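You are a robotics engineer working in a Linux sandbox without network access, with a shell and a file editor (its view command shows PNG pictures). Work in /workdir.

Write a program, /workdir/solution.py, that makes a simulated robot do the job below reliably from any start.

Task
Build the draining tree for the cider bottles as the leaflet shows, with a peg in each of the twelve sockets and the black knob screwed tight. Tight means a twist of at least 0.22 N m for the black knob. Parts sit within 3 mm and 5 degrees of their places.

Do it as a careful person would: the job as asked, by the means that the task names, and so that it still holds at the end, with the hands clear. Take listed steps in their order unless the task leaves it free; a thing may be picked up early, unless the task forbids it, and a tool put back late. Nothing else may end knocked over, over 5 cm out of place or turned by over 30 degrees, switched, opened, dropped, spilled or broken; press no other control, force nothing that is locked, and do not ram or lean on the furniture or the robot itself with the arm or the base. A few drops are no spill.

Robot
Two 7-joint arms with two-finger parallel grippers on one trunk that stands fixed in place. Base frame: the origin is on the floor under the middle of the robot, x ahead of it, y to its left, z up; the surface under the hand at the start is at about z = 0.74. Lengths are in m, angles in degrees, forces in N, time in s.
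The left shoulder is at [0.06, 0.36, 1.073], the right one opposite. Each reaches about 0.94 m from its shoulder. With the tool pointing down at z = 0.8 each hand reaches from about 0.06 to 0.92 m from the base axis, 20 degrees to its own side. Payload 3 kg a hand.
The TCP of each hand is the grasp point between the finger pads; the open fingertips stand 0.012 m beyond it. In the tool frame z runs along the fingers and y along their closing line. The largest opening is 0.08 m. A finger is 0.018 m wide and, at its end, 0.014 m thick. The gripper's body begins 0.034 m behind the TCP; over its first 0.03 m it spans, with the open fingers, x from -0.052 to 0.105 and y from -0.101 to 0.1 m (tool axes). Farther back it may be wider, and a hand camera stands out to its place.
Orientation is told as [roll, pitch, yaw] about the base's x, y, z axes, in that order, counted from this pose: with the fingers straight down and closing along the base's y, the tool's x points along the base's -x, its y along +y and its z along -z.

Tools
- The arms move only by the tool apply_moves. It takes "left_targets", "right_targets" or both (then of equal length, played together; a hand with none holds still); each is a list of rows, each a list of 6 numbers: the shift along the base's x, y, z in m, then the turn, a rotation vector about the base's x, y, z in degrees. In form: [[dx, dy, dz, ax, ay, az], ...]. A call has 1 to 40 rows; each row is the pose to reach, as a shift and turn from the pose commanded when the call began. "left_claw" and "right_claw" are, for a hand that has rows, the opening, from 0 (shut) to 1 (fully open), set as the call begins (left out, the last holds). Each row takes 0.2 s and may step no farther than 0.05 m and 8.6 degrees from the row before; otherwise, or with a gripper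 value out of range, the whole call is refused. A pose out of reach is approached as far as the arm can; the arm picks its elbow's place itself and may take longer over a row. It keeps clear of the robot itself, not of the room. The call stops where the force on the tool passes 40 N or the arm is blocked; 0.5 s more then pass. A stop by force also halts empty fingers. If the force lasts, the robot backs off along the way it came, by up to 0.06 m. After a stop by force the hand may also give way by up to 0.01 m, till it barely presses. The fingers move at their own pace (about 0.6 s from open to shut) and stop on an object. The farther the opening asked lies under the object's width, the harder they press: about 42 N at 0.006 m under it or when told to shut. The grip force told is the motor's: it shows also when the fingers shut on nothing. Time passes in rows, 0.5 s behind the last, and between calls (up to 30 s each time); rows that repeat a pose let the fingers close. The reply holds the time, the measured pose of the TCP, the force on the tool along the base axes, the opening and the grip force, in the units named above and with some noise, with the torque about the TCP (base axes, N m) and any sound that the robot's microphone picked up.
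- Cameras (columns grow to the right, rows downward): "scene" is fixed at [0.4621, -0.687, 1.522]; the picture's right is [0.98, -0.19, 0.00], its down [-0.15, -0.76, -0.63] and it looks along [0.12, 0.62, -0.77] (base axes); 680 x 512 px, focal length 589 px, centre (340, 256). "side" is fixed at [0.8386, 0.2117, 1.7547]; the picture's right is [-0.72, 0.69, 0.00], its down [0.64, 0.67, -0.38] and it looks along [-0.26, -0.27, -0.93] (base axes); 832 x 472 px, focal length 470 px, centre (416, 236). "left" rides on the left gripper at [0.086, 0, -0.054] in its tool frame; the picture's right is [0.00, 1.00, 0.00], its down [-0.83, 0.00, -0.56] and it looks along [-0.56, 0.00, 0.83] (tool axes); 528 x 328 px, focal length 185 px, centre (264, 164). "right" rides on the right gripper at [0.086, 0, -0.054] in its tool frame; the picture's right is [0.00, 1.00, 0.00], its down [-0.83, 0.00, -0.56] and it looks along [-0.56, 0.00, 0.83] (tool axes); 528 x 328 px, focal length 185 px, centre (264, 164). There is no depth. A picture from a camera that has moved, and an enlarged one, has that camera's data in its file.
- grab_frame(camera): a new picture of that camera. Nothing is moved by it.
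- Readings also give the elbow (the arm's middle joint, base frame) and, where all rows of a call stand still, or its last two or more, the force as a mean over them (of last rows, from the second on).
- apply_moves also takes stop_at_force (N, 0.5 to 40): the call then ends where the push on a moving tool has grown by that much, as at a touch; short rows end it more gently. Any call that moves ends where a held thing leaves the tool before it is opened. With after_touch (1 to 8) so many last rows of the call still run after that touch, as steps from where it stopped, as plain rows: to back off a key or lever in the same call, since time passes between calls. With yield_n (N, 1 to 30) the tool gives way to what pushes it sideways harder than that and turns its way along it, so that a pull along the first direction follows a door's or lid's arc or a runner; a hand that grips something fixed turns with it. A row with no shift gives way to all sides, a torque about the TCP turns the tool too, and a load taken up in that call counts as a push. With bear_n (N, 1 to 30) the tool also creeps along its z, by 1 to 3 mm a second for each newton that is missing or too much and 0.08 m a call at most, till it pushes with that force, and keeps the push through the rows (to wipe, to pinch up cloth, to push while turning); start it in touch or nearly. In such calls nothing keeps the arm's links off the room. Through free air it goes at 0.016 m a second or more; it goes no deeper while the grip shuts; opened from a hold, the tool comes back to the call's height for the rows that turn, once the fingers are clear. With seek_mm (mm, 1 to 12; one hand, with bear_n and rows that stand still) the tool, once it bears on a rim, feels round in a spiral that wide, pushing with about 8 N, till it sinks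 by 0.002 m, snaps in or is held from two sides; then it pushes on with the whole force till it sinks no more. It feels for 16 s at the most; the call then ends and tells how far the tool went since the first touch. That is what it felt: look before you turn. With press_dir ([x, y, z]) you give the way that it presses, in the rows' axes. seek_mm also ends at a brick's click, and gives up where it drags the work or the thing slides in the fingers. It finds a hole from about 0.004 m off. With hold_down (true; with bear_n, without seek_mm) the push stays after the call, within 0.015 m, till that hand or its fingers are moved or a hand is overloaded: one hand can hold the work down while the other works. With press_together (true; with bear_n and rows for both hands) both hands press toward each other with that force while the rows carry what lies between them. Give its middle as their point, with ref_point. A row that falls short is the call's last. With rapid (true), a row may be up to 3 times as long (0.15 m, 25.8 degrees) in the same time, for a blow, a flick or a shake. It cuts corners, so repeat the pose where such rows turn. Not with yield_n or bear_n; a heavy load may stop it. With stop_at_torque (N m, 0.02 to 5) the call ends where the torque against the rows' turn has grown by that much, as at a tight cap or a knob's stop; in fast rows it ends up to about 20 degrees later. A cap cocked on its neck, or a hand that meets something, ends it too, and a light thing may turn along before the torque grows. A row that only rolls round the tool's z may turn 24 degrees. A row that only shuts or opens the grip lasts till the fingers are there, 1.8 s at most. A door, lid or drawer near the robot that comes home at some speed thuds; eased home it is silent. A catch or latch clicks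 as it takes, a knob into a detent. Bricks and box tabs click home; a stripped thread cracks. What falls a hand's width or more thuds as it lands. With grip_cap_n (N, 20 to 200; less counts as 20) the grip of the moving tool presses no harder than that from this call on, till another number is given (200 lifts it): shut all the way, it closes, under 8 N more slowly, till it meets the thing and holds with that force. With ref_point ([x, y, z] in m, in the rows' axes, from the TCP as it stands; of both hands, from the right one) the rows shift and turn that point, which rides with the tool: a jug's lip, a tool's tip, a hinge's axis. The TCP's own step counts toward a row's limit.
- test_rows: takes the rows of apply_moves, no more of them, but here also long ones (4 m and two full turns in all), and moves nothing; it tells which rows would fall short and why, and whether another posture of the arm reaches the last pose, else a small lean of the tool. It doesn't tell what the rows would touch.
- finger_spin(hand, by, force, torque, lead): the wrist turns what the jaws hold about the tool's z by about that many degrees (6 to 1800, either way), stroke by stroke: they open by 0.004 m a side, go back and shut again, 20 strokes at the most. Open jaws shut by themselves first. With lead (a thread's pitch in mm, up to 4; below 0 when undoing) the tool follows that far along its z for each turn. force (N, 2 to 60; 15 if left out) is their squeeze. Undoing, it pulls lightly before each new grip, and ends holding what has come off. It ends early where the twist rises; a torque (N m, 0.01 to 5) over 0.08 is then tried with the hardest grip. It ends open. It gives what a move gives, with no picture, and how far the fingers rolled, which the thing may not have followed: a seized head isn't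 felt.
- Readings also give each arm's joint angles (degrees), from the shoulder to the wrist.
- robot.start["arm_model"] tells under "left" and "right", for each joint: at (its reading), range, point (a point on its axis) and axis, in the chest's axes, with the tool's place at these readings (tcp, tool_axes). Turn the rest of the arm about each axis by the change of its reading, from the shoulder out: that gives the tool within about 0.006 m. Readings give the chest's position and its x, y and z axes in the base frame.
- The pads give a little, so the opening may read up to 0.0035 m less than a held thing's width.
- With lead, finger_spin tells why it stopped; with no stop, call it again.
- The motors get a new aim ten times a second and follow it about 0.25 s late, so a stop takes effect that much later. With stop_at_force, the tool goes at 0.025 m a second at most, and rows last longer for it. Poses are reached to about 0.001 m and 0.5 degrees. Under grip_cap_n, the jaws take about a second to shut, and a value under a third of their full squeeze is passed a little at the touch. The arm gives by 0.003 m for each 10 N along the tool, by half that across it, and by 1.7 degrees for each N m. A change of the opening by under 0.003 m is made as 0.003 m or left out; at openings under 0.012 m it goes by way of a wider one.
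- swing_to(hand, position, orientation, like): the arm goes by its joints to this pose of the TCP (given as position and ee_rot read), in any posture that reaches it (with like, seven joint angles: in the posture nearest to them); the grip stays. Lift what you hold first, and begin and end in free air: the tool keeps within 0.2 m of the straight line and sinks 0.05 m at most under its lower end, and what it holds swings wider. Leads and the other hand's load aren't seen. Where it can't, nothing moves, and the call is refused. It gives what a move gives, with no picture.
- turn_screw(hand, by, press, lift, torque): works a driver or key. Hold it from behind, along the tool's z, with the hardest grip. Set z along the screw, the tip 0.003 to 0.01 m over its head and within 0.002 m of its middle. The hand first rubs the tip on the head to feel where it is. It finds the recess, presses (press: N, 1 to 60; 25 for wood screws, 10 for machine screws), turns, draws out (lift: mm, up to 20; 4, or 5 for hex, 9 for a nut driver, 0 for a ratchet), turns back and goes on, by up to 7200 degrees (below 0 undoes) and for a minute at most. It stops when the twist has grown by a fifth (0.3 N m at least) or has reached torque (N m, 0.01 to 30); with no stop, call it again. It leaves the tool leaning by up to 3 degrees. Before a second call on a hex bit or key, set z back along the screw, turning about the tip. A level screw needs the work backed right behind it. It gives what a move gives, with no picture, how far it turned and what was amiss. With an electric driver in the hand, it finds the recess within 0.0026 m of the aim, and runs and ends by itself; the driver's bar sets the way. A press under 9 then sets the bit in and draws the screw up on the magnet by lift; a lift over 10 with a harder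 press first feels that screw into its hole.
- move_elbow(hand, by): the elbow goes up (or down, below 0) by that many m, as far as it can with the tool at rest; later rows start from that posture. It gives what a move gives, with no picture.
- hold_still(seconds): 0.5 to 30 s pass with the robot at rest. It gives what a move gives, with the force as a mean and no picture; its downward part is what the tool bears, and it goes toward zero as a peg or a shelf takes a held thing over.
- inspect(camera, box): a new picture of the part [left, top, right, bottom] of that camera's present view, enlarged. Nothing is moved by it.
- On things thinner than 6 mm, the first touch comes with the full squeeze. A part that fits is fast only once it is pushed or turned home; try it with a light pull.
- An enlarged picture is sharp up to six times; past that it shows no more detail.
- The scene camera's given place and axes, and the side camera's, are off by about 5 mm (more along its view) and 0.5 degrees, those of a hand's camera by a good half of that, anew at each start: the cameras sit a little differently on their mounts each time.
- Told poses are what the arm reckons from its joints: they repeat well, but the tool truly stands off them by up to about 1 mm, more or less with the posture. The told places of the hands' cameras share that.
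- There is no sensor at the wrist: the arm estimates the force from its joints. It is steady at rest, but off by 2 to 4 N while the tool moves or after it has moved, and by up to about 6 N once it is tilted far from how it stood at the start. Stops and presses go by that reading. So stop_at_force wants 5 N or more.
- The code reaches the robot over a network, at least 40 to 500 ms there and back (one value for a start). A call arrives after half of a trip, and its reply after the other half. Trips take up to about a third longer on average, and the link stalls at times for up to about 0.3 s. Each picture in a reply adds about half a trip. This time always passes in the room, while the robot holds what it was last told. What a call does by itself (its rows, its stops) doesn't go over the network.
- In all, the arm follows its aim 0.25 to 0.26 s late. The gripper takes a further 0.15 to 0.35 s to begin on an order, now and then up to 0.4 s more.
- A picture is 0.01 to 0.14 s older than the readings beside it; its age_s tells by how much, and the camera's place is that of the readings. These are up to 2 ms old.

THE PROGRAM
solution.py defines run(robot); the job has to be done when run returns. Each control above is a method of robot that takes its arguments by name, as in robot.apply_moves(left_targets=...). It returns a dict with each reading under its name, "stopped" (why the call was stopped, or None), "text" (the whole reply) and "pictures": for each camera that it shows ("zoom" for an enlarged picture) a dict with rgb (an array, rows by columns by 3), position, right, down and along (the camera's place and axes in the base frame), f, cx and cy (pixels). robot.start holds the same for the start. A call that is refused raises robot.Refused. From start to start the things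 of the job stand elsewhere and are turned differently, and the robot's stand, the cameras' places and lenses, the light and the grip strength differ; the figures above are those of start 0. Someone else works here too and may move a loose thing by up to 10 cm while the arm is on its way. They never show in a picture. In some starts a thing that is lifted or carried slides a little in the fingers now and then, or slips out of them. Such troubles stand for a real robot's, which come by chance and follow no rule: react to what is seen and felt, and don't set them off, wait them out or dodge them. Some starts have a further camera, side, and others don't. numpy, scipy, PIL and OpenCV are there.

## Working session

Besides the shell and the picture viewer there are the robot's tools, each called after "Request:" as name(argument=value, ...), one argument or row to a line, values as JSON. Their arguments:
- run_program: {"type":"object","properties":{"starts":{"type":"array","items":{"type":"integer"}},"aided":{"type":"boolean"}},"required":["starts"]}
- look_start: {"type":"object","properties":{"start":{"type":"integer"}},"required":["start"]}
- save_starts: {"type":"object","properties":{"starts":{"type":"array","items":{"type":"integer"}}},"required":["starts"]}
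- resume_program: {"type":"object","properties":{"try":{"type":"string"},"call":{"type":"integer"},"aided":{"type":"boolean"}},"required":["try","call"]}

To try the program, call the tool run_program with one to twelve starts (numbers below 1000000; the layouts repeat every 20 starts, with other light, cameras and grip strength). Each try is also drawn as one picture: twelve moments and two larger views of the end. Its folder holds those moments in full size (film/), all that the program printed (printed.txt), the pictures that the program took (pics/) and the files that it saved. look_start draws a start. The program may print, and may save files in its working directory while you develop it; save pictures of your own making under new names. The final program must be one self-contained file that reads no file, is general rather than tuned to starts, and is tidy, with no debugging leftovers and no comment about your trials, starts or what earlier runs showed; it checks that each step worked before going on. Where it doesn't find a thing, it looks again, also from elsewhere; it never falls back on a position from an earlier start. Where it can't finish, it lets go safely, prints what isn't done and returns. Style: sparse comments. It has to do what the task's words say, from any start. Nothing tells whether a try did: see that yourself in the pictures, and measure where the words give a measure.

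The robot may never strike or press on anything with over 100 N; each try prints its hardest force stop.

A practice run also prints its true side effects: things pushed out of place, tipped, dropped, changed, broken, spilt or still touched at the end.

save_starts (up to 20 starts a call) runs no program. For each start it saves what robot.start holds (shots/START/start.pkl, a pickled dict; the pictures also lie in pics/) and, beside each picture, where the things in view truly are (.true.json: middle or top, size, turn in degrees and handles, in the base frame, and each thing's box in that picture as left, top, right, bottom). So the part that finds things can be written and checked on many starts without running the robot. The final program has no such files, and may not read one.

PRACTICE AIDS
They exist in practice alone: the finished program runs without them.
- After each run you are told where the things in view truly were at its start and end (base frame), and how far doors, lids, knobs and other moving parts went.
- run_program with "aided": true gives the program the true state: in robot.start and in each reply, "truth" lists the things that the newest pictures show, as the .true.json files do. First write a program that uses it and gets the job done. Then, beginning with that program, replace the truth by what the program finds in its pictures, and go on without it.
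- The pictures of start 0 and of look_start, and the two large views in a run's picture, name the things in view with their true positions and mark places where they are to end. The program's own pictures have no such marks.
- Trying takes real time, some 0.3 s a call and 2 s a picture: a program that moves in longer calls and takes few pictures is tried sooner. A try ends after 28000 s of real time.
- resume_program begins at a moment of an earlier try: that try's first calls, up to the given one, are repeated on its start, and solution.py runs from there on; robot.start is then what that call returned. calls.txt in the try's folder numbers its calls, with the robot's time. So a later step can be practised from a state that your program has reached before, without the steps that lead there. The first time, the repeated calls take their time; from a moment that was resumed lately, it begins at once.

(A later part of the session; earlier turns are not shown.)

```bash
cd /workdir && sed -n 860,1345p solution.py
```

```text
    index = np.repeat(free, len(seeds))
    first, reached = chain.solve(strokes[index, 0], np.tile(seeds, (len(free), 1)), 24, ease=0.3)
    q, strain = first, np.zeros(len(index))
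    for k in range(steps):
        previous = q
        q, ok = chain.solve(strokes[index, k], q, 4)
        links = room.around(chain.links(q), LINK_RADIUS)
        reached &= ok & (links > 0.01) & (chain.margin(q) > 5) & (np.abs(q - previous).max(1) < 30)
        strain = np.maximum(strain, np.maximum(22 - chain.margin(q), 0) ** 2 / 100 + 50 * (FAR - links))
    total = cost[index] + strain + np.abs(first - now).max(1) / 250 + np.abs(first[:, 2]) / 80
    total += sum(4 * (np.abs(first - q).max(1) < 20) for q in chain.shunned)
    total = np.where(reached, total, np.inf).reshape(len(free), -1)
    result[free] = total.min(1)
    postures[free] = first.reshape(len(free), -1, 7)[np.arange(len(free)), total.argmin(1)]
    return result, postures


def ladder(chain, q, direction):
    """Postures that take the tool from q along direction, as far as the arm reaches."""
    T, rungs = chain.forward(q[None])[0], [q]
    for distance in (0.04, 0.09, 0.15, 0.22, 0.3):
        rungs.append(chain.solve(pose(distance * direction) @ T, rungs[-1][None], 8)[0][0])
    return rungs[1:]


def joint_line(a, b, step=2.0):
    return np.linspace(a, b, int(np.abs(b - a).max() / step) + 3)


def route(chain, space, start, goal, rest):
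    """Postures that lead to goal along straight lines of the joints. space has a column for each group of obstacles."""
    def passable(i, j, step):
        """Where start or goal are tighter than the clearance, the space has to grow on the way from them."""
        line = joint_line(stops[i], stops[j], step)
        gain = growth * np.linspace([0], [np.abs(stops[j] - stops[i]).max()], len(line))
        return (space(line) > np.minimum(clearance, np.minimum(tight[i] + gain, tight[j] + gain[::-1]))).all()

    stops = [start, goal, rest]
    for q in (start, goal):
        rungs = ladder(chain, q, UP)
        stops += rungs + ladder(chain, q, -chain.forward(q[None])[0][0, :3, 2])[:3]
        stops += [np.append(r[:6], goal[6] if q is start else start[6]) for r in rungs[2::2]]
    scatter = np.random.default_rng(0).normal(0, 15, (16, 7))
    stops = np.vstack([stops, np.linspace(start, goal, 16) * 0.7 + 0.3 * rest + scatter])
    stops = np.clip(stops, chain.low, chain.high)
    free = space(stops)
    tight = np.vstack([0.9 * free[:2] - 0.001, np.full_like(free[2:], np.inf)])
    for clearance, growth in ((0.022, 0.0007), (0.014, 0.0003), (0.007, 0)):
        usable, checked = np.append([True, True], free[2:].min(1) > clearance), set()
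        costs = (np.abs(stops[:, None] - stops).max(2) + 40) * np.outer(usable, usable)
        while (previous := dijkstra(costs, indices=0, return_predecessors=True)[1])[1] >= 0:
            way = [1]
            while way[0] != 0:
                way.insert(0, previous[way[0]])
            for step, leg in [(step, leg) for step in (4, 0.8) for leg in zip(way, way[1:])]:
                if (step, leg) not in checked and not passable(*leg, step):
                    costs[leg] = 0
                    break
                checked.add((step, leg))
            else:
                return stops[way[1:]]
    return None


# width between the pads; height of the grasp point on the standing part, and tilts of the tool to try;
# heights at which a fallen part may be taken from the side, and heights at which it may just be pinched
Grasp = namedtuple("Grasp", "width height tilts sideways pinched")
GRASPS = {
    "hub": Grasp(0.026, 0.056, (0, 15, -15, 30, 45, 55), (0.058,), (0.058, 0.008)),
    "spacer": Grasp(0.026, 0.039, (0, 15, -15, 30, -30, 45), (0.035, 0.025), (0.0225, 0.01, 0.035)),
    "washer": Grasp(0.034, 0.0, (0, 15, -15, 30), (0.005, 0.016), (0.005,)),
    "knob": Grasp(0.039, 0.022, (0, 15, -15, 30), (0.0255, 0.016), (0.022,)),
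    "peg": Grasp(0.010, 0.088, (0, 15, 30, -15, 45, -30, 60), (0.088, 0.1, 0.072, 0.055), np.linspace(0.01, 0.1, 7)),
}
SIDEWAYS_TILTS = (60, -60, 45, -45, 75, -75, 90, -90, 105, -105, 120, -120, 135, -135)
PINCH_TILTS = (0, 15, -15, 25, -25, 35, -35, 45, -45, 50, 55)
CLEARANCE = 0.015
SHUT = 0.005
HOVER = 0.04
LEAD = 0.025
TURNS = np.arange(0, 360, 15)

# T is the tool's pose in the frame of the part, or None for a mere pinch, in which the part may turn;
# turns, if any, are the only ones about the part's axis that fit
Grip = namedtuple("Grip", "cost T width turns")
Take = namedtuple("Take", "part T turn stroke")


def opening(part, width):
    return width + (0.009 if part.askew else CLEARANCE)


def tip_depth(tilt):
    """How far the tilted fingers reach below the grasp point."""
    return 0.012 * abs(np.cos(np.radians(tilt))) + 0.009 * abs(np.sin(np.radians(tilt)))


def squared(hold):
    """A part's pose in the tool frame once the pads have turned it flat and brought it to their middle."""
    turn = Rotation.align_vectors(hold[:3, 2] * [1, 1e-6, 1], hold[:3, 2])[0].as_matrix()
    hold = pose(R=turn) @ hold
    return pose([0, -hold[1, 3], 0]) @ hold


def grips(kind, askew):
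    grasp = GRASPS[kind]
    for tilt in grasp.tilts:
        height = max(grasp.height, tip_depth(tilt) + (0.0435 if kind == "hub" else 0.0015))
        back = 0.0045 if tilt > 50 and kind == "hub" else 0
        yield Grip(abs(tilt) / 40 + 0.5 * (tilt < 0), pose([-back, 0, height], tool(0, tilt)), grasp.width, ())
    for rank, height in enumerate(grasp.sideways if askew else ()):
        for tilt in SIDEWAYS_TILTS:
            back = np.sign(tilt) * max(tip_depth(90 - tilt) + 0.002 - grasp.width / 2, 0)
            yield Grip(1 + 0.5 * rank + 0.3 * (tilt < 0), pose([-back, 0, height], tool(0, tilt)), grasp.width, ())
    for tilt in SIDEWAYS_TILTS if askew and kind == "hub" else ():
        two_sockets = pose([-np.sign(tilt) * 0.0322, 0, 0.032], tool(0, tilt))
        yield Grip(3, two_sockets, 0.052, np.arange(30, 360, 60))


def approaches(part, goal, rod_top):
    """Strokes that end at goal: from above or along the part's hole, and for a fallen part also along the fingers."""
    on_rod = norm((part.middle - rod_top)[:2]) < 0.01
    top = max(TABLE + 0.15 - goal[2, 3], HOVER + 0.01, on_rod * (rod_top[2] + LEAD - part.points[:, 2].min()))
    axes = [part.T[:3, 2] if part.base else UP]
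    for axis in axes + [-goal[:3, 2]] if part.askew and not on_rod and lean_of(goal) < 170 else axes:
        yield along(axis, np.linspace(top, 0, 11 if part.askew else 5)) @ goal


def direction(stroke):
    return unit((stroke[0] - stroke[-1])[:3, 3])


def takes(part, grip, step, rod_top):
    """Ways to take the part in that grip: its pose (either way up, if that is all one), a turn, the way in."""
    ends = [part.T]
    if part.kind in ("peg", "spacer", "washer"):
        ends.append(part.T @ pose(2 * part.shape.middle, rot([180, 0, 0])))
    for T in ends:
        steepest = (5 < lean_of(T) < 175) * np.degrees(np.arctan2(T[2, 1], T[2, 0]))
        for turn in grip.turns if len(grip.turns) else steepest + np.arange(0, 360, step):
            goal = T @ spin(turn) @ grip.T
            if goal[2, 2] < -0.49 and abs(goal[2, 1]) < 0.4:
                yield from (Take(part, T, turn, stroke) for stroke in approaches(part, goal, rod_top))


def proper_choices(parts, rod_top):
    for grip in grips(parts[0].kind, parts[0].askew):
        yield grip, [way for part in parts for way in takes(part, grip, 15 if len(parts) < 3 else 30, rod_top)]


def pinch_choices(part, rod_top, things):
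    """Any way to get the fingers round a fallen part, just to move it elsewhere."""
    grasp = GRASPS[part.kind]
    centres = apply(part.T, np.outer(grasp.pinched, UP))
    for tilt in PINCH_TILTS:
        heights = np.maximum(centres[:, 2], floor_under(centres, things) + tip_depth(tilt) + 0.002)
        goals = [pose([*c[:2], z], tool(a, tilt)) for c, z in zip(centres, heights) for a in range(0, 360, 10)]
        ways = [Take(part, part.T, 0, stroke) for goal in goals for stroke in approaches(part, goal, rod_top)]
        for extra in (0, 0.011, 0.022):
            yield Grip(150 * extra, None, grasp.width + extra, ()), ways


def place_strokes(seat, grip, turns, entry, last):
    """The part comes along the seat's axis from entry plus the lead down to last."""
    heights = along(UP, np.linspace(entry + LEAD, last, 4 + int((entry - last) / 0.04)))
    return np.array([seat @ spin(a) @ heights @ grip for a in turns])


def lowest_on_rod(rod, seat, grip, gap):
    """How near to its seat the part can be taken before the rod meets the gripper."""
    heights = np.arange(0.24, -0.001, -0.002)
    blocked = Room([rod]).tool_space(seat @ along(UP, heights) @ grip, gap)[1] < 0.003
    return heights[blocked.argmax() - 1] if blocked.any() else 0.0


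# ---------------------------------------------------------------- one hand

class Trouble(Exception):
    """A step went otherwise than planned."""


class Hand:
    def __init__(self, robot, name, reading):
        self.robot, self.name, self.reading = robot, name, reading
        self.chain = Chain(robot.start, name)
        self.side = self.chain.side
        self.lens = robot.start["pictures"][name]
        self.mount, self.gain = MOUNT, 1.0
        self.held = self.hold = self.taken_at = None
        self.rest = self.posture_for(pose([0.4, 0.36 * self.side, 1.2], DOWNWARD))
        self.parking = self.posture_for(pose([0.27, 0.62 * self.side, 1.16], tool(30 * self.side, 0)))

    @property
    def T(self):
        return read_pose(self.reading, self.name)

    @property
    def q(self):
        return np.array(self.reading[self.name + "_joint angles"], float)

    @property
    def gap(self):
        return self.reading[self.name + "_finger_gap"]

    @property
    def parked(self):
        return np.abs(self.q - self.parking).max() < 20

    def posture_for(self, T):
        q, reached = self.chain.solve(T[None], [[0, 15, 0, 100, 0, 70, 0]], 40, ease=0.3)
        return q[0] if reached[0] else None

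    def call(self, control, **arguments):
        reply = getattr(self.robot, control)(**arguments)
        self.reading.update(reply)
        part = self.held
        if part:
            part.T = self.T @ self.hold
            if self.gap < SHUT or "left the tool" in (reply["stopped"] or ""):
                self.release()
                part.lost = True
                raise Trouble(f"the {part.kind} has slipped out of the fingers")
        return reply

    def follow(self, poses, force=None):
        """Leads the tool through the poses; with a force, only till it touches something."""
        T = self.T
        rows = [[*(P[:3, 3] - T[:3, 3]).tolist(), *rotvec(P[:3, :3] @ T[:3, :3].T).tolist()] for P in poses]
        guard = {"stop_at_force": force} if force else {}
        stopped = self.call("apply_moves", **{self.name + "_targets": rows}, **guard)["stopped"]
        if not force if stopped else norm((self.T - poses[-1])[:3, 3]) > 0.01:
            raise Trouble("the hand didn't get where it was sent")

    def move(self, goal):
        self.follow(straight(self.T, goal, 0.025))

    def slide(self, goal, axis, force=None):
        """Steps onto the line through goal along axis, then goes down that line."""
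        height = (self.T[:3, 3] - goal[:3, 3]) @ axis
        onto = pose(axis * height) @ goal
        self.follow(straight(self.T, onto, 0.01) + straight(onto, goal, max(0.003, abs(height) / 32)), force)

    def open(self, gap):
        self.call("apply_moves", **{self.name + "_targets": [[0] * 6], self.name + "_claw": min(gap / 0.08, 1)})

    def take(self, part, grip):
        self.open(0)
        if not (SHUT if grip.T is None else grip.width - 0.005) < self.gap < grip.width + 0.004:
            self.open(opening(part, grip.width))
            part.lost = True
            raise Trouble(f"the fingers didn't shut on the {part.kind}")
        hold = inv(self.T) @ part.T
        flat = grip.T is not None or abs(self.gap - GRASPS[part.kind].width) < 0.004
        self.held, self.hold, self.taken_at = part, squared(hold) if flat else hold, part.T
        part.base, part.askew = None, True

    def release(self):
        self.held = None
        self.open(self.gap + CLEARANCE)

    def swing(self, goal):
        """Goes to a posture along the straight line of the joints, in as many legs as keep the tool to that line."""
        line = joint_line(self.q, goal)
        poses, first = self.chain.forward(line)[0], 0
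        while first < len(line) - 1:
            last = next(k for k in range(len(line) - 1, first, -1) if nearly_straight(poses[first:k + 1, :3, 3]))
            self.leg(line[last], poses[first:last + 1])
            first = last

    def leg(self, goal, poses):
        angles = Rotation.from_matrix(poses[-1, :3, :3] @ DOWNWARD).as_euler("xyz", degrees=True)
        try:
            self.call("swing_to", hand=self.name, position=poses[-1, :3, 3].tolist(),
                      orientation=angles.tolist(), like=goal.tolist())
        except self.robot.Refused:
            rows = [P for a, b in zip([self.T, *poses[1:]], poses[1:]) for P in straight(a, b, 0.04)]
            for k in range(0, len(rows), 8):
                self.follow(rows[k:k + 8])
        if np.abs(self.T - poses[-1]).max() > 0.03:
            raise Trouble("the arm didn't get where it was sent")

    def camera(self):
        return self.T @ self.mount

    def picture(self, points=None, margin=0.01):
        """The whole view, or the part of it round the points."""
        if points is None:
            return self.call("grab_frame", camera=self.name)["pictures"][self.name]
        view = View(self.lens, self.camera())
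        pixels = view.project(points)
        border = view.f * margin / norm(points - view.eye).min()
        low, high = pixels.min(0) - border, pixels.max(0) + border
        half = np.minimum(max(((high - low) / view.size).max(), 1 / 6), 1) * view.size / 2
        centre = np.clip((low + high) / 2, half, view.size - half)
        return self.enlarge(centre - half, centre + half)

    def enlarge(self, low, high):
        box = np.round([*low, *high]).astype(int).tolist()
        return self.call("inspect", camera=self.name, box=box)["pictures"]["zoom"]

    def panorama(self):
        """The whole view at twice the detail, joined from its four quarters."""
        whole = self.picture()
        rgb = cv2.resize(np.asarray(whole["rgb"], np.float32), None, fx=2, fy=2)
        h, w = whole["rgb"].shape[:2]
        for i, j in np.ndindex(2, 2):
            tile = self.enlarge((i * w / 2, j * h / 2), ((i + 1) * w / 2, (j + 1) * h / 2))["rgb"]
            quarter = rgb[j * h:(j + 1) * h, i * w:(i + 1) * w]
            quarter[:] = cv2.resize(tile, (w, h)) * quarter.mean((0, 1)) / tile.mean((0, 1))
        return {"rgb": rgb, **{key: 2 * whole[key] for key in ("f", "cx", "cy")}}


def nearly_straight(path):
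    bulge = norm(path - np.linspace(path[0], path[-1], len(path))).max()
    return bulge < 0.14 and path[:, 2].min() > min(path[0, 2], path[-1, 2]) - 0.035


def straight(a, b, step):
    shift, turn = b[:3, 3] - a[:3, 3], rotvec(b[:3, :3] @ a[:3, :3].T)
    n = int(max(norm(shift) / step, norm(turn) / 6)) + 1
    return [pose(a[:3, 3] + shift * k / n, rot(turn * k / n) @ a[:3, :3]) for k in range(1, n + 1)]


# ---------------------------------------------------------------- what is where

COUNTS = {"dish": 1, "block": 2, "hub": 2, "spacer": 1, "washer": 1, "knob": 1}
FOOTPRINT = {"dish": 0.125, "block": 0.055, "hub": 0.04}
LYING_LEANS = {"hub": [65, 126], "knob": [70, 105]}


class Seat:
    """A place for a part: local is the place's pose on base; lean and roll tell how the part is to lie there.

    The part meets the rod or hole at entry above the place and is in when it is within play of it.
    Only turns about its axis by multiples of period are as good, or any if that is 0.
    """

    def __init__(self, base, local, entry=0.01, play=0.03, period=0, lean=0, roll=None):
        self.base, self.local, self.entry, self.play = base, local, entry, play
        self.period, self.lean, self.roll = period, lean, roll

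    @property
    def T(self):
        return self.base.T @ self.local if self.base else self.local

    def tool_pose(self, kind, grip):
        """Where the tool is in the place, with the part in that grip. With no roll given, the fingers close level."""
        roll = np.degrees(np.arctan2(grip[0, 1], grip[1, 1])) if self.roll is None else self.roll
        return lying(kind, self.lean, roll) @ grip if self.lean else grip


class Scene:
    def __init__(self):
        self.all, self.stack = [], []
        self.dish = self.rod = self.bounds = None
        self.rod_measured = False

    @property
    def things(self):
        """Those whose place is known."""
        return [t for t in self.all if not t.lost and not (t.base and t.base.lost)]

    @property
    def rod_top(self):
        return apply(self.dish.T, [0, 0, ROD_TOP])

    def add(self, kind):
        """A thing that is still to be found, with all that it carries."""
        thing = Thing(kind, pose([0.55, 0, TABLE]))
        thing.lost = True
        self.all.append(thing)
        if kind == "dish":
            self.dish, self.rod = thing, Thing("rod", thing.T, thing)
            self.all += [self.rod, Thing("boss", thing.T, thing)]
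        elif kind == "block":
            self.all += [Thing("peg", thing.T @ hole, thing) for hole in HOLES]
        return thing

    def carried(self, thing):
        """The thing and all that it carries."""
        return [thing] + [c for t in self.all if t.base is thing for c in self.carried(t)]

    def loose(self, kind):
        tree = self.carried(self.dish)
        return [t for t in self.all if t.kind == kind and t not in tree]

    def occupant(self, seat):
        carried = [t for t in self.all if t.base is seat.base and t.kind in GRASPS]
        return next((t for t in carried if norm((t.T - seat.T)[:3, 3]) < 0.004), None)

    def pegs_over(self, part):
        """The tree's pegs that may keep a hand from the part, the nearest first."""
        tree = [t for t in self.carried(self.dish) if t.kind == "peg"]
        distances = {t: norm((apply(t.T, PEG_LENGTH * UP) - part.middle)[:2]) for t in tree}
        return sorted((t for t in tree if distances[t] < 0.12), key=distances.get)

    def shift(self, thing, T):
        motion = T @ inv(thing.T)
        for t in self.carried(thing):
            t.T = motion @ t.T

    def cells(self, margin=0.0):
        low, high = self.bounds
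        return ((FLOOR[..., :2] > low + margin) & (FLOOR[..., :2] < high - margin)).all(-1)

    def free_cells(self, ignored):
        cells = self.cells()
        for t in self.things:
            if t.kind in FOOTPRINT and t is not ignored:
                cells &= norm(FLOOR[..., :2] - t.T[:2, 3]) > FOOTPRINT[t.kind]
        return cells

    def empty_holes(self, peg):
        pegs = [t.points for t in self.things if t.kind == "peg" and t is not peg]
        seats = [Seat(t, hole, BLOCK[2] - hole[2, 3], 0.02) for t in self.things if t.kind == "block" for hole in HOLES]
        return [s for s in seats if all(norm(p[:, :2] - s.T[:2, 3]).min() > 0.013 for p in pegs)]

    def free_spots(self, part):
        cells = FLOOR[self.cells(0.09)]
        taken = np.vstack([t.points for t in self.things if t is not part]) * [1, 1, 0]
        cost = 10 * np.maximum(0.11 - cKDTree(taken).query(cells)[0], 0) + norm(cells - [0.52, 0, 0])
        for _ in range(4):
            spot = cells[cost.argmin()]
            yield pose(spot + (TABLE + 0.003) * UP)
            cost[norm(cells - spot) < 0.13] = np.inf

    def stations(self, part, before=None):
        """Sets of seats on which the part can be put down to be taken anew: upright, lying, or as it lay before."""
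        spots = list(self.free_spots(part))
        yield self.empty_holes(part) if part.kind == "peg" else [Seat(None, T) for T in spots]
        for lean in LYING_LEANS.get(part.kind, [90]) if part.askew else []:
            yield [Seat(None, T, lean=side * lean) for T in spots for side in (1, -1)]
        if before is not None:
            roll = np.degrees(np.arctan2(before[2, 1], -before[2, 0]))
            yield [Seat(None, rise(0.003) @ T, 0.03, 0.06, lean=lean_of(before), roll=roll) for T in spots]


# ---------------------------------------------------------------- both arms

class Arms:
    def __init__(self, robot, scene):
        reading = dict(robot.start)
        self.hands, self.scene = [Hand(robot, name, reading) for name in HANDS], scene
        self.aim = self.hands[0].chain, self.hands[0].q

    def other(self, hand):
        return self.hands[hand is self.hands[0]]

    def obstacles(self, hand):
        """The things that this hand has to keep clear of, and balls that stand for the rest of the robot."""
        other = self.other(hand)
        robot = [(*h.chain.points[1] - depth * UP, 0.13 if h is other else 0.1)
                 for h in self.hands for depth in (0.1, 0.2, 0.3)] + [(*other.chain.points[1], 0.175)]
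        if other.parked:
            forearm = other.chain.links(other.q[None])[0]
            grip = apply(other.T, [(0, y, z) for y in (-0.06, 0, 0.06) for z in (-0.05, -0.13)] + [(0.06, 0, -0.06)])
            robot += [(*p, 0.1) for p in (*np.linspace(other.chain.points[1], forearm[0], 5), *forearm, *grip)]
        return [t for t in self.scene.things if t is not hand.held], robot

    def room(self, hand):
        return Room(*self.obstacles(hand), self.scene.bounds[1][0])

    def go(self, hand, posture):
        """Takes the hand to a posture, clear of all things and with the other hand out of the way."""
        other = self.other(hand)
        if not other.parked:
            self.travel(other, other.parking)
        self.aim = hand.chain, posture
        self.travel(hand, posture)

    def shun(self):
        """Has the planning turn from the posture that a hand was last sent to."""
        chain, posture = self.aim
        chain.shunned.append(posture)

    def travel(self, hand, posture):
        def space(postures):
            return np.column_stack([room.space(hand.chain, postures, hand.gap, load) for room in rooms])

        things, robot = self.obstacles(hand)
        rooms = Room(things, far_edge=self.scene.bounds[1][0]), Room([], robot)
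        load = hand.held.balls_at(hand.hold)[::3] if hand.held else None
        way = route(hand.chain, space, hand.q, posture, hand.rest)
        if way is None:
            raise Trouble("there is no free way for the arm")
        for stop in way:
```

```bash
cd /workdir && sed -n 1345,1670p solution.py
```

```text
        for stop in way:
            hand.swing(stop)


# ---------------------------------------------------------------- looking

LOOKOUTS = [(0.63, 0.26), (0.52, 0.12), (0.68, 0.42), (0.48, 0.4), (0.7, 0.15)]


def lookout(hand, x, y):
    return hand.posture_for(pose([x, y, 1.15], tool(0, -28)))


class Eyes:
    def __init__(self, arms, scene):
        self.arms, self.hands, self.scene = arms, arms.hands, scene

    def frame(self, hand, picture):
        return View(picture, hand.camera(), hand.gain, [Body(gripper(hand.gap), hand.T)] + self.scene.things)

    def view(self, hand, points=None, margin=0.01):
        return self.frame(hand, hand.picture(points, margin))

    def share_seen(self, view, thing):
        return view.without(*self.scene.carried(thing)).sees(thing.points).mean()

    def calibrate(self, hand):
        """Finds the hand camera's colour cast and its true place on the gripper."""
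        hand.gain = white_balance(self.view(hand))
        best = 0
        for gap in (0.08, 0.05, 0.025):
            hand.open(gap)
            picture = hand.picture(apply(hand.T, pads(hand.gap).edges[:, :2].reshape(-1, 3)))
            mount, share = mount_from_pads(picture, hand.gap, hand.gain)
            if share > best:
                best, hand.mount = share, mount
            if best > 0.7:
                break
        if best < 0.4:
            raise Trouble(f"the {hand.name} camera doesn't show the fingers clearly")

    def survey(self):
        scene, (x, y) = self.scene, LOOKOUTS[0]
        for hand in self.hands:
            hand.move(rise(max(SAFE_HEIGHT - hand.T[2, 3], 0)) @ hand.T)
        for hand in sorted(self.hands, key=lambda h: h.side * h.T[1, 3]):
            hand.swing(lookout(hand, x, y * hand.side))
        for hand in self.hands:
            self.calibrate(hand)
        views = {hand: self.view(hand) for hand in self.hands}
        scene.bounds = table_bounds(list(views.values()))
        leaflet, score = search_leaflet(list(views.values()), scene.bounds[1][0])
        if score > 0.3:
            scene.all.append(Thing("leaflet", leaflet))
        for kind, count in COUNTS.items():
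            for _ in range(count):
                for view in views.values():
                    view.blockers[1:] = scene.things
                self.spot(scene.add(kind), views)
        for thing in [t for t in scene.all if t.lost]:
            self.find(thing)

    def lookouts(self, near):
        """Takes a hand to one place over the table after another, beginning above near."""
        hands = sorted(self.hands, key=lambda h: (not h.held, -h.side * near[1]))
        places = [(hands[0], np.clip(near[0] + 0.08, 0.45, 0.7), np.clip(near[1], -0.45, 0.45))]
        for hand, x, y in places + [(hand, x, y * hand.side) for x, y in LOOKOUTS for hand in hands]:
            posture = lookout(hand, x, y)
            if posture is not None and not self.arms.other(hand).held:
                self.arms.go(hand, posture)
                yield hand

    def sight(self, centre, points, axis, distances, tilts):
        """Takes two close pictures of the points, from two sides of their axis."""
        poses = np.array([pose(centre, tool(a, t)) @ rise(-d) for a in TURNS for t in tilts for d in distances])
        options = []
        for hand in self.hands:
            cost, postures = rate_strokes(hand.chain, hand.q, self.arms.room(hand), poses[:, None], hand.gap)
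            cost += 0.5 * hand.parked + 4 * norm(poses[:, :3, 3] - centre)
            for k in np.flatnonzero(np.isfinite(cost)):
                others = [t for t in self.scene.things if t.kind != "dish" and norm(t.middle - centre) > 0.002]
                view = View(hand.lens, poses[k] @ hand.mount, blockers=[Body(gripper(hand.gap), poses[k])] + others)
                cost[k] += 5 * (1 - view.sees(points).mean())
            across = unit(np.cross((poses @ hand.mount)[:, :3, 3] - centre, axis))
            pairs = cost[:, None] + cost + 6 * np.abs(across @ across.T)
            options.append((pairs.min(), hand, postures[list(np.unravel_index(pairs.argmin(), pairs.shape))]))
        cost, hand, postures = min(options, key=lambda o: o[0])
        views = []
        for posture in postures if np.isfinite(cost) else ():
            self.arms.go(hand, posture)
            views.append(self.view(hand, points, 0.025))
        return views

    def sight_part(self, part):
        return self.sight(part.middle, part.points, part.T[:3, 2], (0.08, 0.13, 0.19, 0.27), (0, 25))

    # ---- things that stand upright

    def settle(self, views, thing, shape=None):
        """Fits a thing near its known pose. Tells whether it is there."""
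        views, shape = [view.without(*self.scene.carried(thing)) for view in views], shape or thing.shape
        yaws = {"hub": range(-12, 13, 2), "block": range(-4, 5, 2)}.get(thing.kind, [0])
        shifts = grid(0.008, 0.0015)
        T, _ = sweep(views, shape, [thing.T @ spin(a) for a in yaws], shifts, penalty=5 * norm(shifts))
        motion, share = fit(views, [(shape, T)], [0.003, 0.003, 1e-6, 0.2, 0.2, 5 if len(yaws) > 1 else 1e-6], T)
        if share > 0.45:
            self.scene.shift(thing, level(motion @ T, thing.T[2, 3]))
        return share > 0.45

    def spot(self, thing, views):
        """Searches the views, a dict by hand, for the thing and makes sure of it in a closer picture."""
        scene, before = self.scene, thing.T
        clear = {hand: view.without(*scene.carried(thing)) for hand, view in views.items()}
        cells = scene.free_cells(thing) & np.any([view.overlooks(FLOOR + TABLE * UP) for view in views.values()], 0)
        for score, T in search(list(clear.values()), thing.kind, cells)[:3]:
            if score < 0.15:
                break
            scene.shift(thing, pose(T[:3, 3], before[:3, :3]) if thing is scene.dish else T)
            for hand in sorted(clear, key=lambda h: norm(clear[h].eye - T[:3, 3])):
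                shown = self.share_seen(clear[hand], thing) > 0.4
                if shown and self.settle([self.view(hand, thing.points, 0.015)], thing):
                    if thing.kind == "block" and thing.T[:3, 0] @ before[:3, 0] < 0:
                        scene.shift(thing, thing.T @ spin(180))
                    thing.lost = False
                    scene.rod_measured &= thing is not scene.dish
                    return True
        scene.shift(thing, before)
        return False

    def find(self, thing):
        """Looks for the thing from one place after another."""
        if not any(self.spot(thing, {hand: self.view(hand)}) for hand in self.lookouts(thing.middle)):
            if thing.kind not in GRASPS:
                raise Trouble(f"the {thing.kind} is nowhere to be seen")
            thing.lost = True

    def notice_moves(self, hand):
        """Looks over the table for things that no longer stand where they did. Tells if there were any."""
        view, moved = self.view(hand), False
        for thing in [t for t in self.scene.things if t.kind in COUNTS and not t.base and not t.askew]:
            clear, before = view.without(*self.scene.carried(thing)), thing.T
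            if view.overlooks(thing.T[:3, 3]) and self.share_seen(view, thing) > 0.7:
                if sweep([clear], thing.shape, [thing.T], grid(0.006, 0.002), LOOKS[thing.kind].band)[1] < 0.25:
                    moved |= self.spot(thing, {hand: view}) and norm((thing.T - before)[:3, 3]) > 0.008
        return moved

    # ---- the rod

    def measure_rod(self, views, starts, sigma, axes, least):
        """Fits the rod's top from each of the starts. Tells whether enough of its outline lies on edges."""
        scene, top, fits = self.scene, self.scene.rod_top, []
        views = [view.without(scene.rod) for view in views]
        for start in starts:
            motion, share = fit(views, [(scene.rod.shape, pose(start) @ scene.rod.T)], sigma, pose(top + start, axes),
                                (0.005, 0.003, 0.002, 0.001, 0.0006))
            fits.append((share, apply(motion, top + start) - top))
        share, shift = max(fits, key=lambda f: f[0])
        if share > least:
            scene.shift(scene.dish, pose(shift * [1, 1, 0]) @ scene.dish.T)
        return share > least

    def locate_rod(self):
        for _ in range(3):
            top = self.scene.rod_top
            views = self.sight(top, top + np.outer([0.002, -0.06], UP), UP, (0.035, 0.06), (0,))
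            if self.measure_rod(views, grid(0.004, 0.004), [0.003, 0.003, 0.001, 0.5, 0.5, 1e-6], np.eye(3), 0.75):
                self.scene.rod_measured = True
                return
            self.find(self.scene.dish)
        raise Trouble("the rod isn't seen clearly")

    def dish_stays(self, hand):
        """Where the rod wasn't made out: whether the dish is where it was, as far as the hand's camera can tell."""
        dish, rod, before = self.scene.dish, self.scene.rod, self.scene.dish.T
        view = self.view(hand, np.vstack([dish.points, rod.points]))
        if self.share_seen(view, dish) < 0.2:
            return len(view.without(rod).outline(rod.shape, rod.T)[0]) < 25
        stays = self.settle([view], dish) and norm((dish.T - before)[:3, 3]) < 0.007
        self.scene.shift(dish, before)
        return stays

    # ---- before taking and before putting in

    def locate(self, hand, part):
        """Measures the place of the part under the hand. Tells whether it is there."""
        ground = part.base or part
        view = self.view(hand, np.vstack([part.points, ground.points]))
        if not part.askew:
            return self.settle([view], ground)
        T, share = fit_freely([view.without(part, *floors(self.scene.things))], part.shape, [part.T], CLOSELY)
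        part.T = rest_on_floor(part.shape, T, self.scene.things)
        return share > 0.4

    def measure_hold(self, view, hand):
        """Finds how the held part sits in the fingers now. Tells whether it is seen there."""
        def best(motions, handicap):
            fits = [(fit([view], [(part.shape, M @ part.T)], sigma, hand.T), M) for M in motions]
            return max(((share - handicap, motion @ M) for (motion, share), M in fits), key=lambda f: f[0])

        part, sigma = hand.held, [0.0015, 0.0004, 0.0015, 0.3, 1.5, 0.3]
        view = view.without(part)
        found = [best([np.eye(4)], 0), best(along(-part.T[:3, 2], np.arange(0.003, 0.026, 0.003)), 0.05)]
        if max(f[0] for f in found) < 0.5:
            found.append(best([hand.T @ pose([x, 0, z], rot([0, a, 0])) @ inv(hand.T) for a in (-16, -8, 0, 8, 16)
                               for x in np.arange(-0.008, 0.009, 0.004) for z in np.arange(0, 0.017, 0.004)], 0.15))
        share, motion = max(found, key=lambda f: f[0])
        if part.kind == "peg":
            # Its slide along its axis shows too poorly to go by; the hole's bottom is felt instead.
            before, after = (apply(inv(T), hand.T[:3, 3])[2] for T in (part.T, motion @ part.T))
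            motion = pose((after - before) * (motion @ part.T)[:3, 2]) @ motion
        if share > 0.25:
            part.T = motion @ part.T
            hand.hold = inv(hand.T) @ part.T
        return share > 0.25

    def check_approach(self, hand, seat):
        """Measures the held part and the seat before it. Returns the seat's pose."""
        scene, part, base = self.scene, hand.held, seat.base
        target = scene.rod_top + np.outer([0, -0.07], UP) if base is scene.dish else (base or part).points
        view = self.view(hand, np.vstack([part.points, target]))
        if not self.measure_hold(view, hand) and base:
            raise Trouble(f"the {part.kind} isn't seen clearly in the fingers")
        if base is scene.dish:
            side = unit(hand.T[:3, 1] * [1, 1, 0])
            axes = np.column_stack([np.cross(side, UP), side, UP])
            sigma = [1e-6, 0.001, 0.001, 0.5, 0.5, 1e-6]
            there = self.measure_rod([view], np.zeros((1, 3)), sigma, axes, 0.4) or self.dish_stays(hand)
        else:
            there = not base or self.share_seen(view, base) < 0.5 or self.settle([view], base)
        if not there:
            self.find(base.bottom)
            raise Trouble(f"the {base.kind} isn't where it was")
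        if base and part.kind == "peg":
            mouth = seat.T @ rise(seat.entry)
            motion, share = fit([view.without(base)], [(MOUTH, mouth)], [0.0015, 0.0015] + [1e-6] * 4, mouth)
            if share > 0.65:
                return motion @ seat.T
        return seat.T

    # ---- after putting in, and after a fall

    def seated(self, views, part, seat):
        """Whether the views show the part on the seat. If so, it is noted there."""
        part.T, part.base = seat.T, seat.base
        if not views:
            return False
        if part.kind == "peg":
            self.settle(views, seat.base)
        elif part.kind in ("spacer", "hub") and seat.base:
            for hub in self.scene.stack[:1]:
                self.settle(views, hub, with_pegs(hub, self.scene.carried(hub)[1:]))
        views, T = [view.without(part) for view in views], seat.T
        if part.kind == "hub":
            T, _ = sweep(views, part.shape, [T @ spin(a) for a in range(-30, 30, 3)], grid(0.002, 0.001))
        sag = 3 if part.kind == "peg" else 0.5
        motion, share = fit(views, [(part.shape, T)], [0.001] * 3 + [sag, sag, 3 * (part.kind == "hub") + 1e-6], T)
        least = 0.45 if part.kind in ("peg", "hub") else 0.62
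        if share < least or vote(views, part.shape, motion @ T, np.zeros((1, 3)), 0.0015)[0] < 0.12:
            return False
        part.T, part.askew = seat.T @ spin(yaw_of(inv(seat.T) @ motion @ T)), False
        return True

    def confirm(self, part, seat, hand=None):
        """Looks whether the part is on the seat: from where the hand is, then from nearby. If not, it is lost."""
        part.T, part.lost = seat.T, False
        there = hand and self.seated([self.view(hand, part.points, 0.02)], part, seat)
        if not (there or self.seated(self.sight_part(part), part, seat)):
            part.base, part.lost = None, True
        return not part.lost

    def examine(self, part, T):
        """Looks closely at a pose that a fallen part may have. If the part is near it, it is noted there."""
        scene = self.scene
        part.T, part.lost = T, False
        views = [view.without(part) for view in self.sight_part(part)]
        part.lost = True
        near = norm(FLOOR[..., :2] - part.middle[:2]) < 0.04
        poses = [T for _, T in search_fallen(views, part.kind, near, scene.things)[:5]] if views else []
        if poses:
            views = [view.without(*floors(scene.things)) for view in views]
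            T, share = fit_freely(views, part.shape, poses)
            if part.kind == "peg":
                T, share = fit_freely(views, part.shape, T @ along(UP, np.arange(-0.009, 0.0091, 0.003)))
            if share > 0.55:
                part.T, part.lost = rest_on_floor(part.shape, T, scene.things), False
                part.askew = lean_of(part.T) > 0.5 or abs(part.T[2, 3] - TABLE) > 0.001
        return not part.lost

    def hunt(self, part, near):
        """Searches the table for a fallen part, beginning near that point. Tells whether it was found."""
        scene, tried = self.scene, list(part.dismissed)
        least = 0.45 if part.kind == "peg" else 0.15
        for hand in self.lookouts(near):
            view = self.frame(hand, hand.panorama())
            for block in [t for t in scene.things if t.kind == "block" and view.overlooks(t.middle)]:
                if self.share_seen(view, block) > 0.8:
                    self.settle([view], block)
            cells = scene.cells(0.018) & view.overlooks(FLOOR + TABLE * UP)
            found = search_fallen([view], part.kind, cells, scene.things)
            found = [(score, apply(T, part.shape.middle), T) for score, T in found if score > least]
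            for _, middle, T in sorted(found, key=lambda f: 0.3 * norm(f[1] - near) - f[0])[:3]:
                if sum(norm(middle - p) < 0.02 for p in tried) < 2:
                    tried.append(middle)
                    if self.examine(part, T):
                        return True
        return False

    def recover(self, part, goal):
        """Looks for a lost part, first on the seats that it may have fallen onto, and at what it may have hit."""
        if part.base:
            self.find(part.bottom)
        scene, last, part.base = self.scene, part.T, None
        for seat in [goal] + (scene.empty_holes(part) if part.kind == "peg" else []):
            offset = apply(inv(seat.T), last[:3, 3])
            if norm(offset[:2]) < 0.015 and offset[2] < seat.entry + 0.1 and self.confirm(part, seat):
                return
        if not self.hunt(part, last[:3, 3]):
            part.T = last
            return
        for thing in [t for t in scene.things if t.kind in HEIGHTS and not (t is part or t.base or t.askew)]:
            if cKDTree(part.points).query(thing.points)[0].min() < 0.04:
                self.find(thing)


# ---------------------------------------------------------------- the job
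```

```bash
cd /workdir && sed -n 1665,1970p solution.py
```

```text
            if cKDTree(part.points).query(thing.points)[0].min() < 0.04:
                self.find(thing)


# ---------------------------------------------------------------- the job

KNOB_TORQUE = 0.45
THREAD_START = 0.008

# Steps along the tool's x and y in which a part feels for its way. A peg takes few, as a rim turns it in the grip.
RINGS = [r * np.array([np.cos(a), np.sin(a)]) for r, n in ((0, 1), (0.0013, 6), (0.0026, 8), (0.004, 10))
         for a in np.arange(n) * 2 * np.pi / n]
CROSS = 0.0022 * np.array([(0, 0), (-1, 0), (1, 0), (0, 1), (0, -1)])

Plan = namedtuple("Plan", "cost hand grip way posture")


class Job:
    def __init__(self, robot):
        self.scene = Scene()
        self.arms = Arms(robot, self.scene)
        self.eyes = Eyes(self.arms, self.scene)
        self.hands, self.sockets = self.arms.hands, []

    # ---- choosing a hand and a grip

    def rate_seat(self, hand, room, kind, seat, grip, width, turns):
        """Costs and postures for bringing a part to its seat, and how far above it the part is let go."""
        gap, grip = width + CLEARANCE, seat.tool_pose(kind, grip)
        on_rod = seat.base is self.scene.dish
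        last = lowest_on_rod(self.scene.rod, seat.T, grip, gap) if on_rod else 0.0
        strokes = place_strokes(seat.T, grip, turns, seat.entry, last)
        cost, postures = rate_strokes(hand.chain, hand.q, room, strokes, gap)
        if on_rod and kind == "knob" and lean_of(grip) < 168:
            cost[:] = np.inf
        return cost + 15 * last + 10 * (last > 0.075), postures, last

    def rate_takes(self, hand, room, ways, width):
        """Costs and postures for the ways to take a part."""
        strokes, first = np.array([way.stroke for way in ways]), ways[0].part
        cost, postures = rate_strokes(hand.chain, hand.q, room, strokes, opening(first, width))
        others = Room([t for t in self.scene.things if t is not first]) if first.askew else None
        for k in np.flatnonzero(np.isfinite(cost)):
            part, T, _, stroke = ways[k]
            cost[k] += 0.5 * part.tries - 0.1 * sum(t.base is part.base for t in self.scene.loose(part.kind))
            if part.askew:
                hold = inv(stroke[-1]) @ T
                load = part.balls_at(squared(hold) if part.kind == "peg" else hold)[::2]
                cost[k] += 1000 * max(-0.001 - others.load_space(stroke, load).min(), 0)
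                cost[k] += 1 - direction(stroke)[2] + 5 * (1 + stroke[0, 2, 2] + abs(stroke[0, 2, 1]))
        return cost, postures

    def plan(self, choices, seats):
        """The hand, grip and way that are best for picking up and then reaching one of the seats, or None."""
        best, rooms = Plan(np.inf, *[None] * 4), {hand: self.arms.room(hand) for hand in self.hands}
        for grip, ways in choices:
            for hand, room in rooms.items():
                if not ways or grip.cost >= best.cost:
                    continue
                cost, postures = self.rate_takes(hand, room, ways, grip.width)
                cost += grip.cost + 0.3 * hand.parked
                if seats and cost.min() < best.cost:
                    kind, period = ways[0].part.kind, seats[0].period or 15
                    place = np.array([self.rate_seat(hand, room, kind, s, grip.T, grip.width, TURNS)[0] for s in seats])
                    cost += [place[:, np.abs(wrap(TURNS - way.turn, period)) < 7.6].min() for way in ways]
                k = cost.argmin()
                if cost[k] < best.cost:
                    best = Plan(cost[k], hand, grip, ways[k], postures[k])
        return best if best.hand else None

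    def options(self, parts, goal):
        """Choices of grips and the seats for them, the most wanted first.

        A part goes to the goal, else to a place for a better grip; else a peg in its way goes back to a block.
        """
        scene = self.scene
        fallen = sorted((p for p in parts if p.askew), key=lambda p: p.tries)
        groups = [[p] for p in fallen]
        groups.insert(sum(p.tries < 4 for p in fallen), [p for p in parts if not p.askew])
        for group in filter(None, groups):
            yield proper_choices(group, scene.rod_top), [goal]
            for part in [p for p in group if not p.base]:
                for seats in filter(None, scene.stations(part)):
                    yield proper_choices([part], scene.rod_top), seats
                yield pinch_choices(part, scene.rod_top, scene.things), []
                for peg in scene.pegs_over(part) if part.tries < 4 else []:
                    yield proper_choices([peg], scene.rod_top), scene.empty_holes(peg)
                part.tries += 4

    # ---- picking up and putting in

    def pick(self, plan):
        """Takes the planned part. Returns False if it turns out to be elsewhere."""
        hand, (part, T, turn, stroke) = plan.hand, plan.way
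        part.T = T if part.kind == "hub" else T @ spin(turn)
        part.tries += 1
        grip, axis = inv(part.T) @ stroke[-1], direction(stroke)
        self.arms.go(hand, plan.posture)
        hand.open(opening(part, plan.grip.width))
        if self.eyes.notice_moves(hand):
            return False
        start = hand.T
        try:
            hand.move(pose(HOVER * axis) @ part.T @ grip)
            if self.eyes.locate(hand, part):
                goal = part.T @ grip
                hand.slide(pose(-0.003 * part.askew * axis) @ goal, axis, 10)
                if (hand.T - goal)[:3, 3] @ axis > 0.003:
                    part.lost = part.askew
                    raise Trouble(f"the fingers met something on their way to the {part.kind}")
                hand.take(part, plan.grip)
        finally:
            hand.move(pose((start - hand.T)[:3, 3] @ axis * axis) @ hand.T)
        if not hand.held and (part.askew or not part.base and part.tries > 1):
            part.lost = True
        elif not hand.held:
            self.eyes.find(part.bottom)
        return bool(hand.held)

    def bring(self, hand, seats):
        """Takes the held part before the best of the seats. Returns that, the tool's pose there and the last height."""
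        part = hand.held
        for _ in range(3):
            hold, room, options = hand.hold, self.arms.room(hand), []
            for seat in seats:
                turns = np.arange(0, 360, seat.period or 15)
                cost, postures, last = self.rate_seat(hand, room, part.kind, seat, inv(hold), hand.gap, turns)
                options.append((cost.min(), seat, turns[cost.argmin()], postures[cost.argmin()], last))
            cost, seat, turn, posture, last = min(options, key=lambda o: o[0], default=[np.inf] * 5)
            if not np.isfinite(cost):
                break
            self.arms.go(hand, posture)
            T = self.eyes.check_approach(hand, seat)
            slip = inv(hold) @ hand.hold
            if norm(slip[:3, 3]) < 0.004 and lean_of(slip) < 4:
                return seat, T @ spin(turn) @ seat.tool_pose(part.kind, inv(hand.hold)), last
        raise Trouble(f"the {part.kind} can't be brought to its place in this grip")

    def feed(self, hand, goal, axis, overshoot, play):
        """Pushes gently along axis to goal, feeling round where the part catches on an edge. Returns what is left."""
        side = unit(np.cross(axis, np.cross(hand.T[:3, 1], axis)))
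        sideways, steps = np.array([np.cross(axis, side), side]), CROSS if hand.held.kind == "peg" else RINGS
        centre, deepest, tries = np.zeros(2), np.inf, 0
        while tries < len(steps):
            offset = centre + steps[tries]
            hand.slide(pose(offset @ sideways - overshoot * axis) @ goal, axis, 10)
            left = (hand.T[:3, 3] - goal[:3, 3]) @ axis
            if left < play:
                return left
            if left < deepest - 0.004:
                centre, deepest, tries = offset, left, 0
            tries += 1
            hand.move(pose(0.003 * axis) @ hand.T)
        raise Trouble(f"the {hand.held.kind} doesn't go in")

    def tighten(self, hand, seat):
        """Screws the knob down, with the tool on the rod's axis."""
        offset = inv(seat.T) @ hand.T
        if norm(offset[:2, 3]) > 0.0015 or lean_of(offset) < 178:
            hand.release()
            hand.move(pose(seat.T[:3, 3] + (THREAD_START + GRASPS["knob"].height) * UP, tool(yaw_of(hand.T) + 180, 0)))
        for _ in range(6):
            reply = hand.call("finger_spin", hand=hand.name, by=1800, force=15, torque=KNOB_TORQUE, lead=1.25)
            if "torque" in (reply["stopped"] or ""):
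                return
        raise Trouble("the knob doesn't come tight")

    def place(self, hand, seats):
        """Puts the held part on one of the seats and makes sure that it is there."""
        part = hand.held
        seat, home, last = self.bring(hand, seats)
        axis, screwed = seat.T[:3, 2], part.kind == "knob" and seat.base is self.scene.dish
        near = seat.entry + (0.018 if part.kind == "peg" else 0.004)
        try:
            hand.move(pose((near + 0.007) * axis) @ home)
            hand.slide(pose(near * axis) @ home, axis)
            goal = pose((THREAD_START if screwed else last) * axis) @ home
            if self.feed(hand, goal, axis, 0.011 if screwed or last < 0.001 else 0, seat.play) < -0.009 and seat.base:
                raise Trouble(f"the {part.kind} has missed its place")
            part.lost = True
            if screwed:
                hand.held = None
                self.tighten(hand, seat)
            hand.release()
        finally:
            hand.move(pose((seat.entry + LEAD) * axis) @ home)
        if not seat.lean:
            self.eyes.confirm(part, seat if seat.base else Seat(None, level(part.T, TABLE), 0, 0), hand)

    def set_down(self, hand):
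        """Frees the hand, putting what it holds somewhere on the table."""
        for seats in self.scene.stations(hand.held, hand.taken_at):
            try:
                return self.place(hand, seats)
            except Trouble:
                if not hand.held:
                    return

    def advance(self, kind, goal):
        """Does the next thing that is needed to get a part onto the goal."""
        scene = self.scene
        for hand in self.hands:
            if hand.held:
                self.set_down(hand)
        if goal.base is scene.dish and not scene.rod_measured:
            self.eyes.locate_rod()
        parts = [p for p in scene.loose(kind) if not p.lost]
        for part in scene.loose(kind):
            if part.lost and (part.tries < 4 or not parts):
                self.eyes.recover(part, goal)
                part.tries += 4 * part.lost
                return
        for choices, seats in self.options(parts, goal):
            plan = self.plan(choices, seats)
            if plan:
                return self.pick(plan) and seats and self.place(plan.hand, seats)
        for part in [p for p in parts if p.askew]:
            part.lost = True
            part.dismissed.append(part.middle)
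        raise Trouble(f"no hand can take a {kind}")

    def install(self, kind, goal, slack=180):
        """Keeps at it till a part sits on the goal, turned to within slack, and returns that part."""
        for hand in self.hands:
            hand.chain.shunned.clear()
        for _ in range(30):
            try:
                self.advance(kind, goal)
            except Trouble as trouble:
                print(f"{trouble}; trying again")
                self.scene.rod_measured = False
                self.arms.shun()
            if part := self.scene.occupant(goal):
                if abs(wrap(yaw_of(inv(goal.T) @ part.T), 60)) < slack:
                    return part
                part.base, part.askew = None, True
            if all(part.tries >= 12 for part in self.scene.loose(kind)):
                break
        raise Trouble(f"no {kind} could be put in")

    def fill_sockets(self):
        """Fills all that are due, also those that were emptied to get at a fallen part."""
        while empty := [seat for seat in self.sockets if not self.scene.occupant(seat)]:
            self.install("peg", empty[0])

    # ---- the leaflet's steps

    def thread(self, kind, yaw=0, slack=180):
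        height = BOSS_TOP + sum(HEIGHTS[t.kind] for t in self.scene.stack)
        entry = ROD_TOP - height
        play = 0.018 if entry > 0.05 else 0.003
        seat = Seat(self.scene.dish, rise(height) @ spin(yaw), entry, play, 60 * (kind == "hub"))
        try:
            self.scene.stack.append(self.install(kind, seat, slack))
        finally:
            self.fill_sockets()

    def lower_hub(self):
        """No socket is to point straight away from the robot, where the arms reach least."""
        self.thread("hub", 30 - yaw_of(self.scene.dish.T), 12)

    def upper_hub(self):
        """Its sockets go between those of the lower hub."""
        self.thread("hub", yaw_of(inv(self.scene.dish.T) @ self.scene.stack[0].T) + 30, 3)

    def add_pegs(self):
        hub = [t for t in self.scene.stack if t.kind == "hub"][-1]
        for socket in sorted(SOCKETS, key=lambda S: -(hub.T @ S)[0, 3]):
            self.sockets.append(Seat(hub, socket @ rise(-SOCKET_DEPTH), SOCKET_DEPTH, 0.024))
        self.fill_sockets()

    def withdraw(self):
        for hand in self.hands:
            if hand.held:
                self.set_down(hand)
        for hand in sorted(self.hands, key=lambda h: h.parked):
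            if self.scene.things and not hand.parked:
                self.arms.travel(hand, hand.parking)


def run(robot):
    job = Job(robot)
    steps = [("finding the parts", job.eyes.survey),
             ("the lower hub", job.lower_hub),
             ("the lower pegs", job.add_pegs),
             ("the spacer", lambda: job.thread("spacer")),
             ("the upper hub", job.upper_hub),
             ("the washer", lambda: job.thread("washer")),
             ("the knob", lambda: job.thread("knob")),
             ("the upper pegs", job.add_pegs)]
    try:
        while steps:
            steps[0][1]()
            steps.pop(0)
    except (Trouble, robot.Refused) as trouble:
        pegs = sum(bool(job.scene.occupant(seat)) for seat in job.sockets)
        print(f"Stopped: {trouble}. Not done: {', '.join(name for name, _ in steps)}. {pegs} of the 12 pegs are in.")
    try:
        job.withdraw()
    except (Trouble, robot.Refused) as trouble:
        print(f"The hands couldn't be taken clear: {trouble}.")
```

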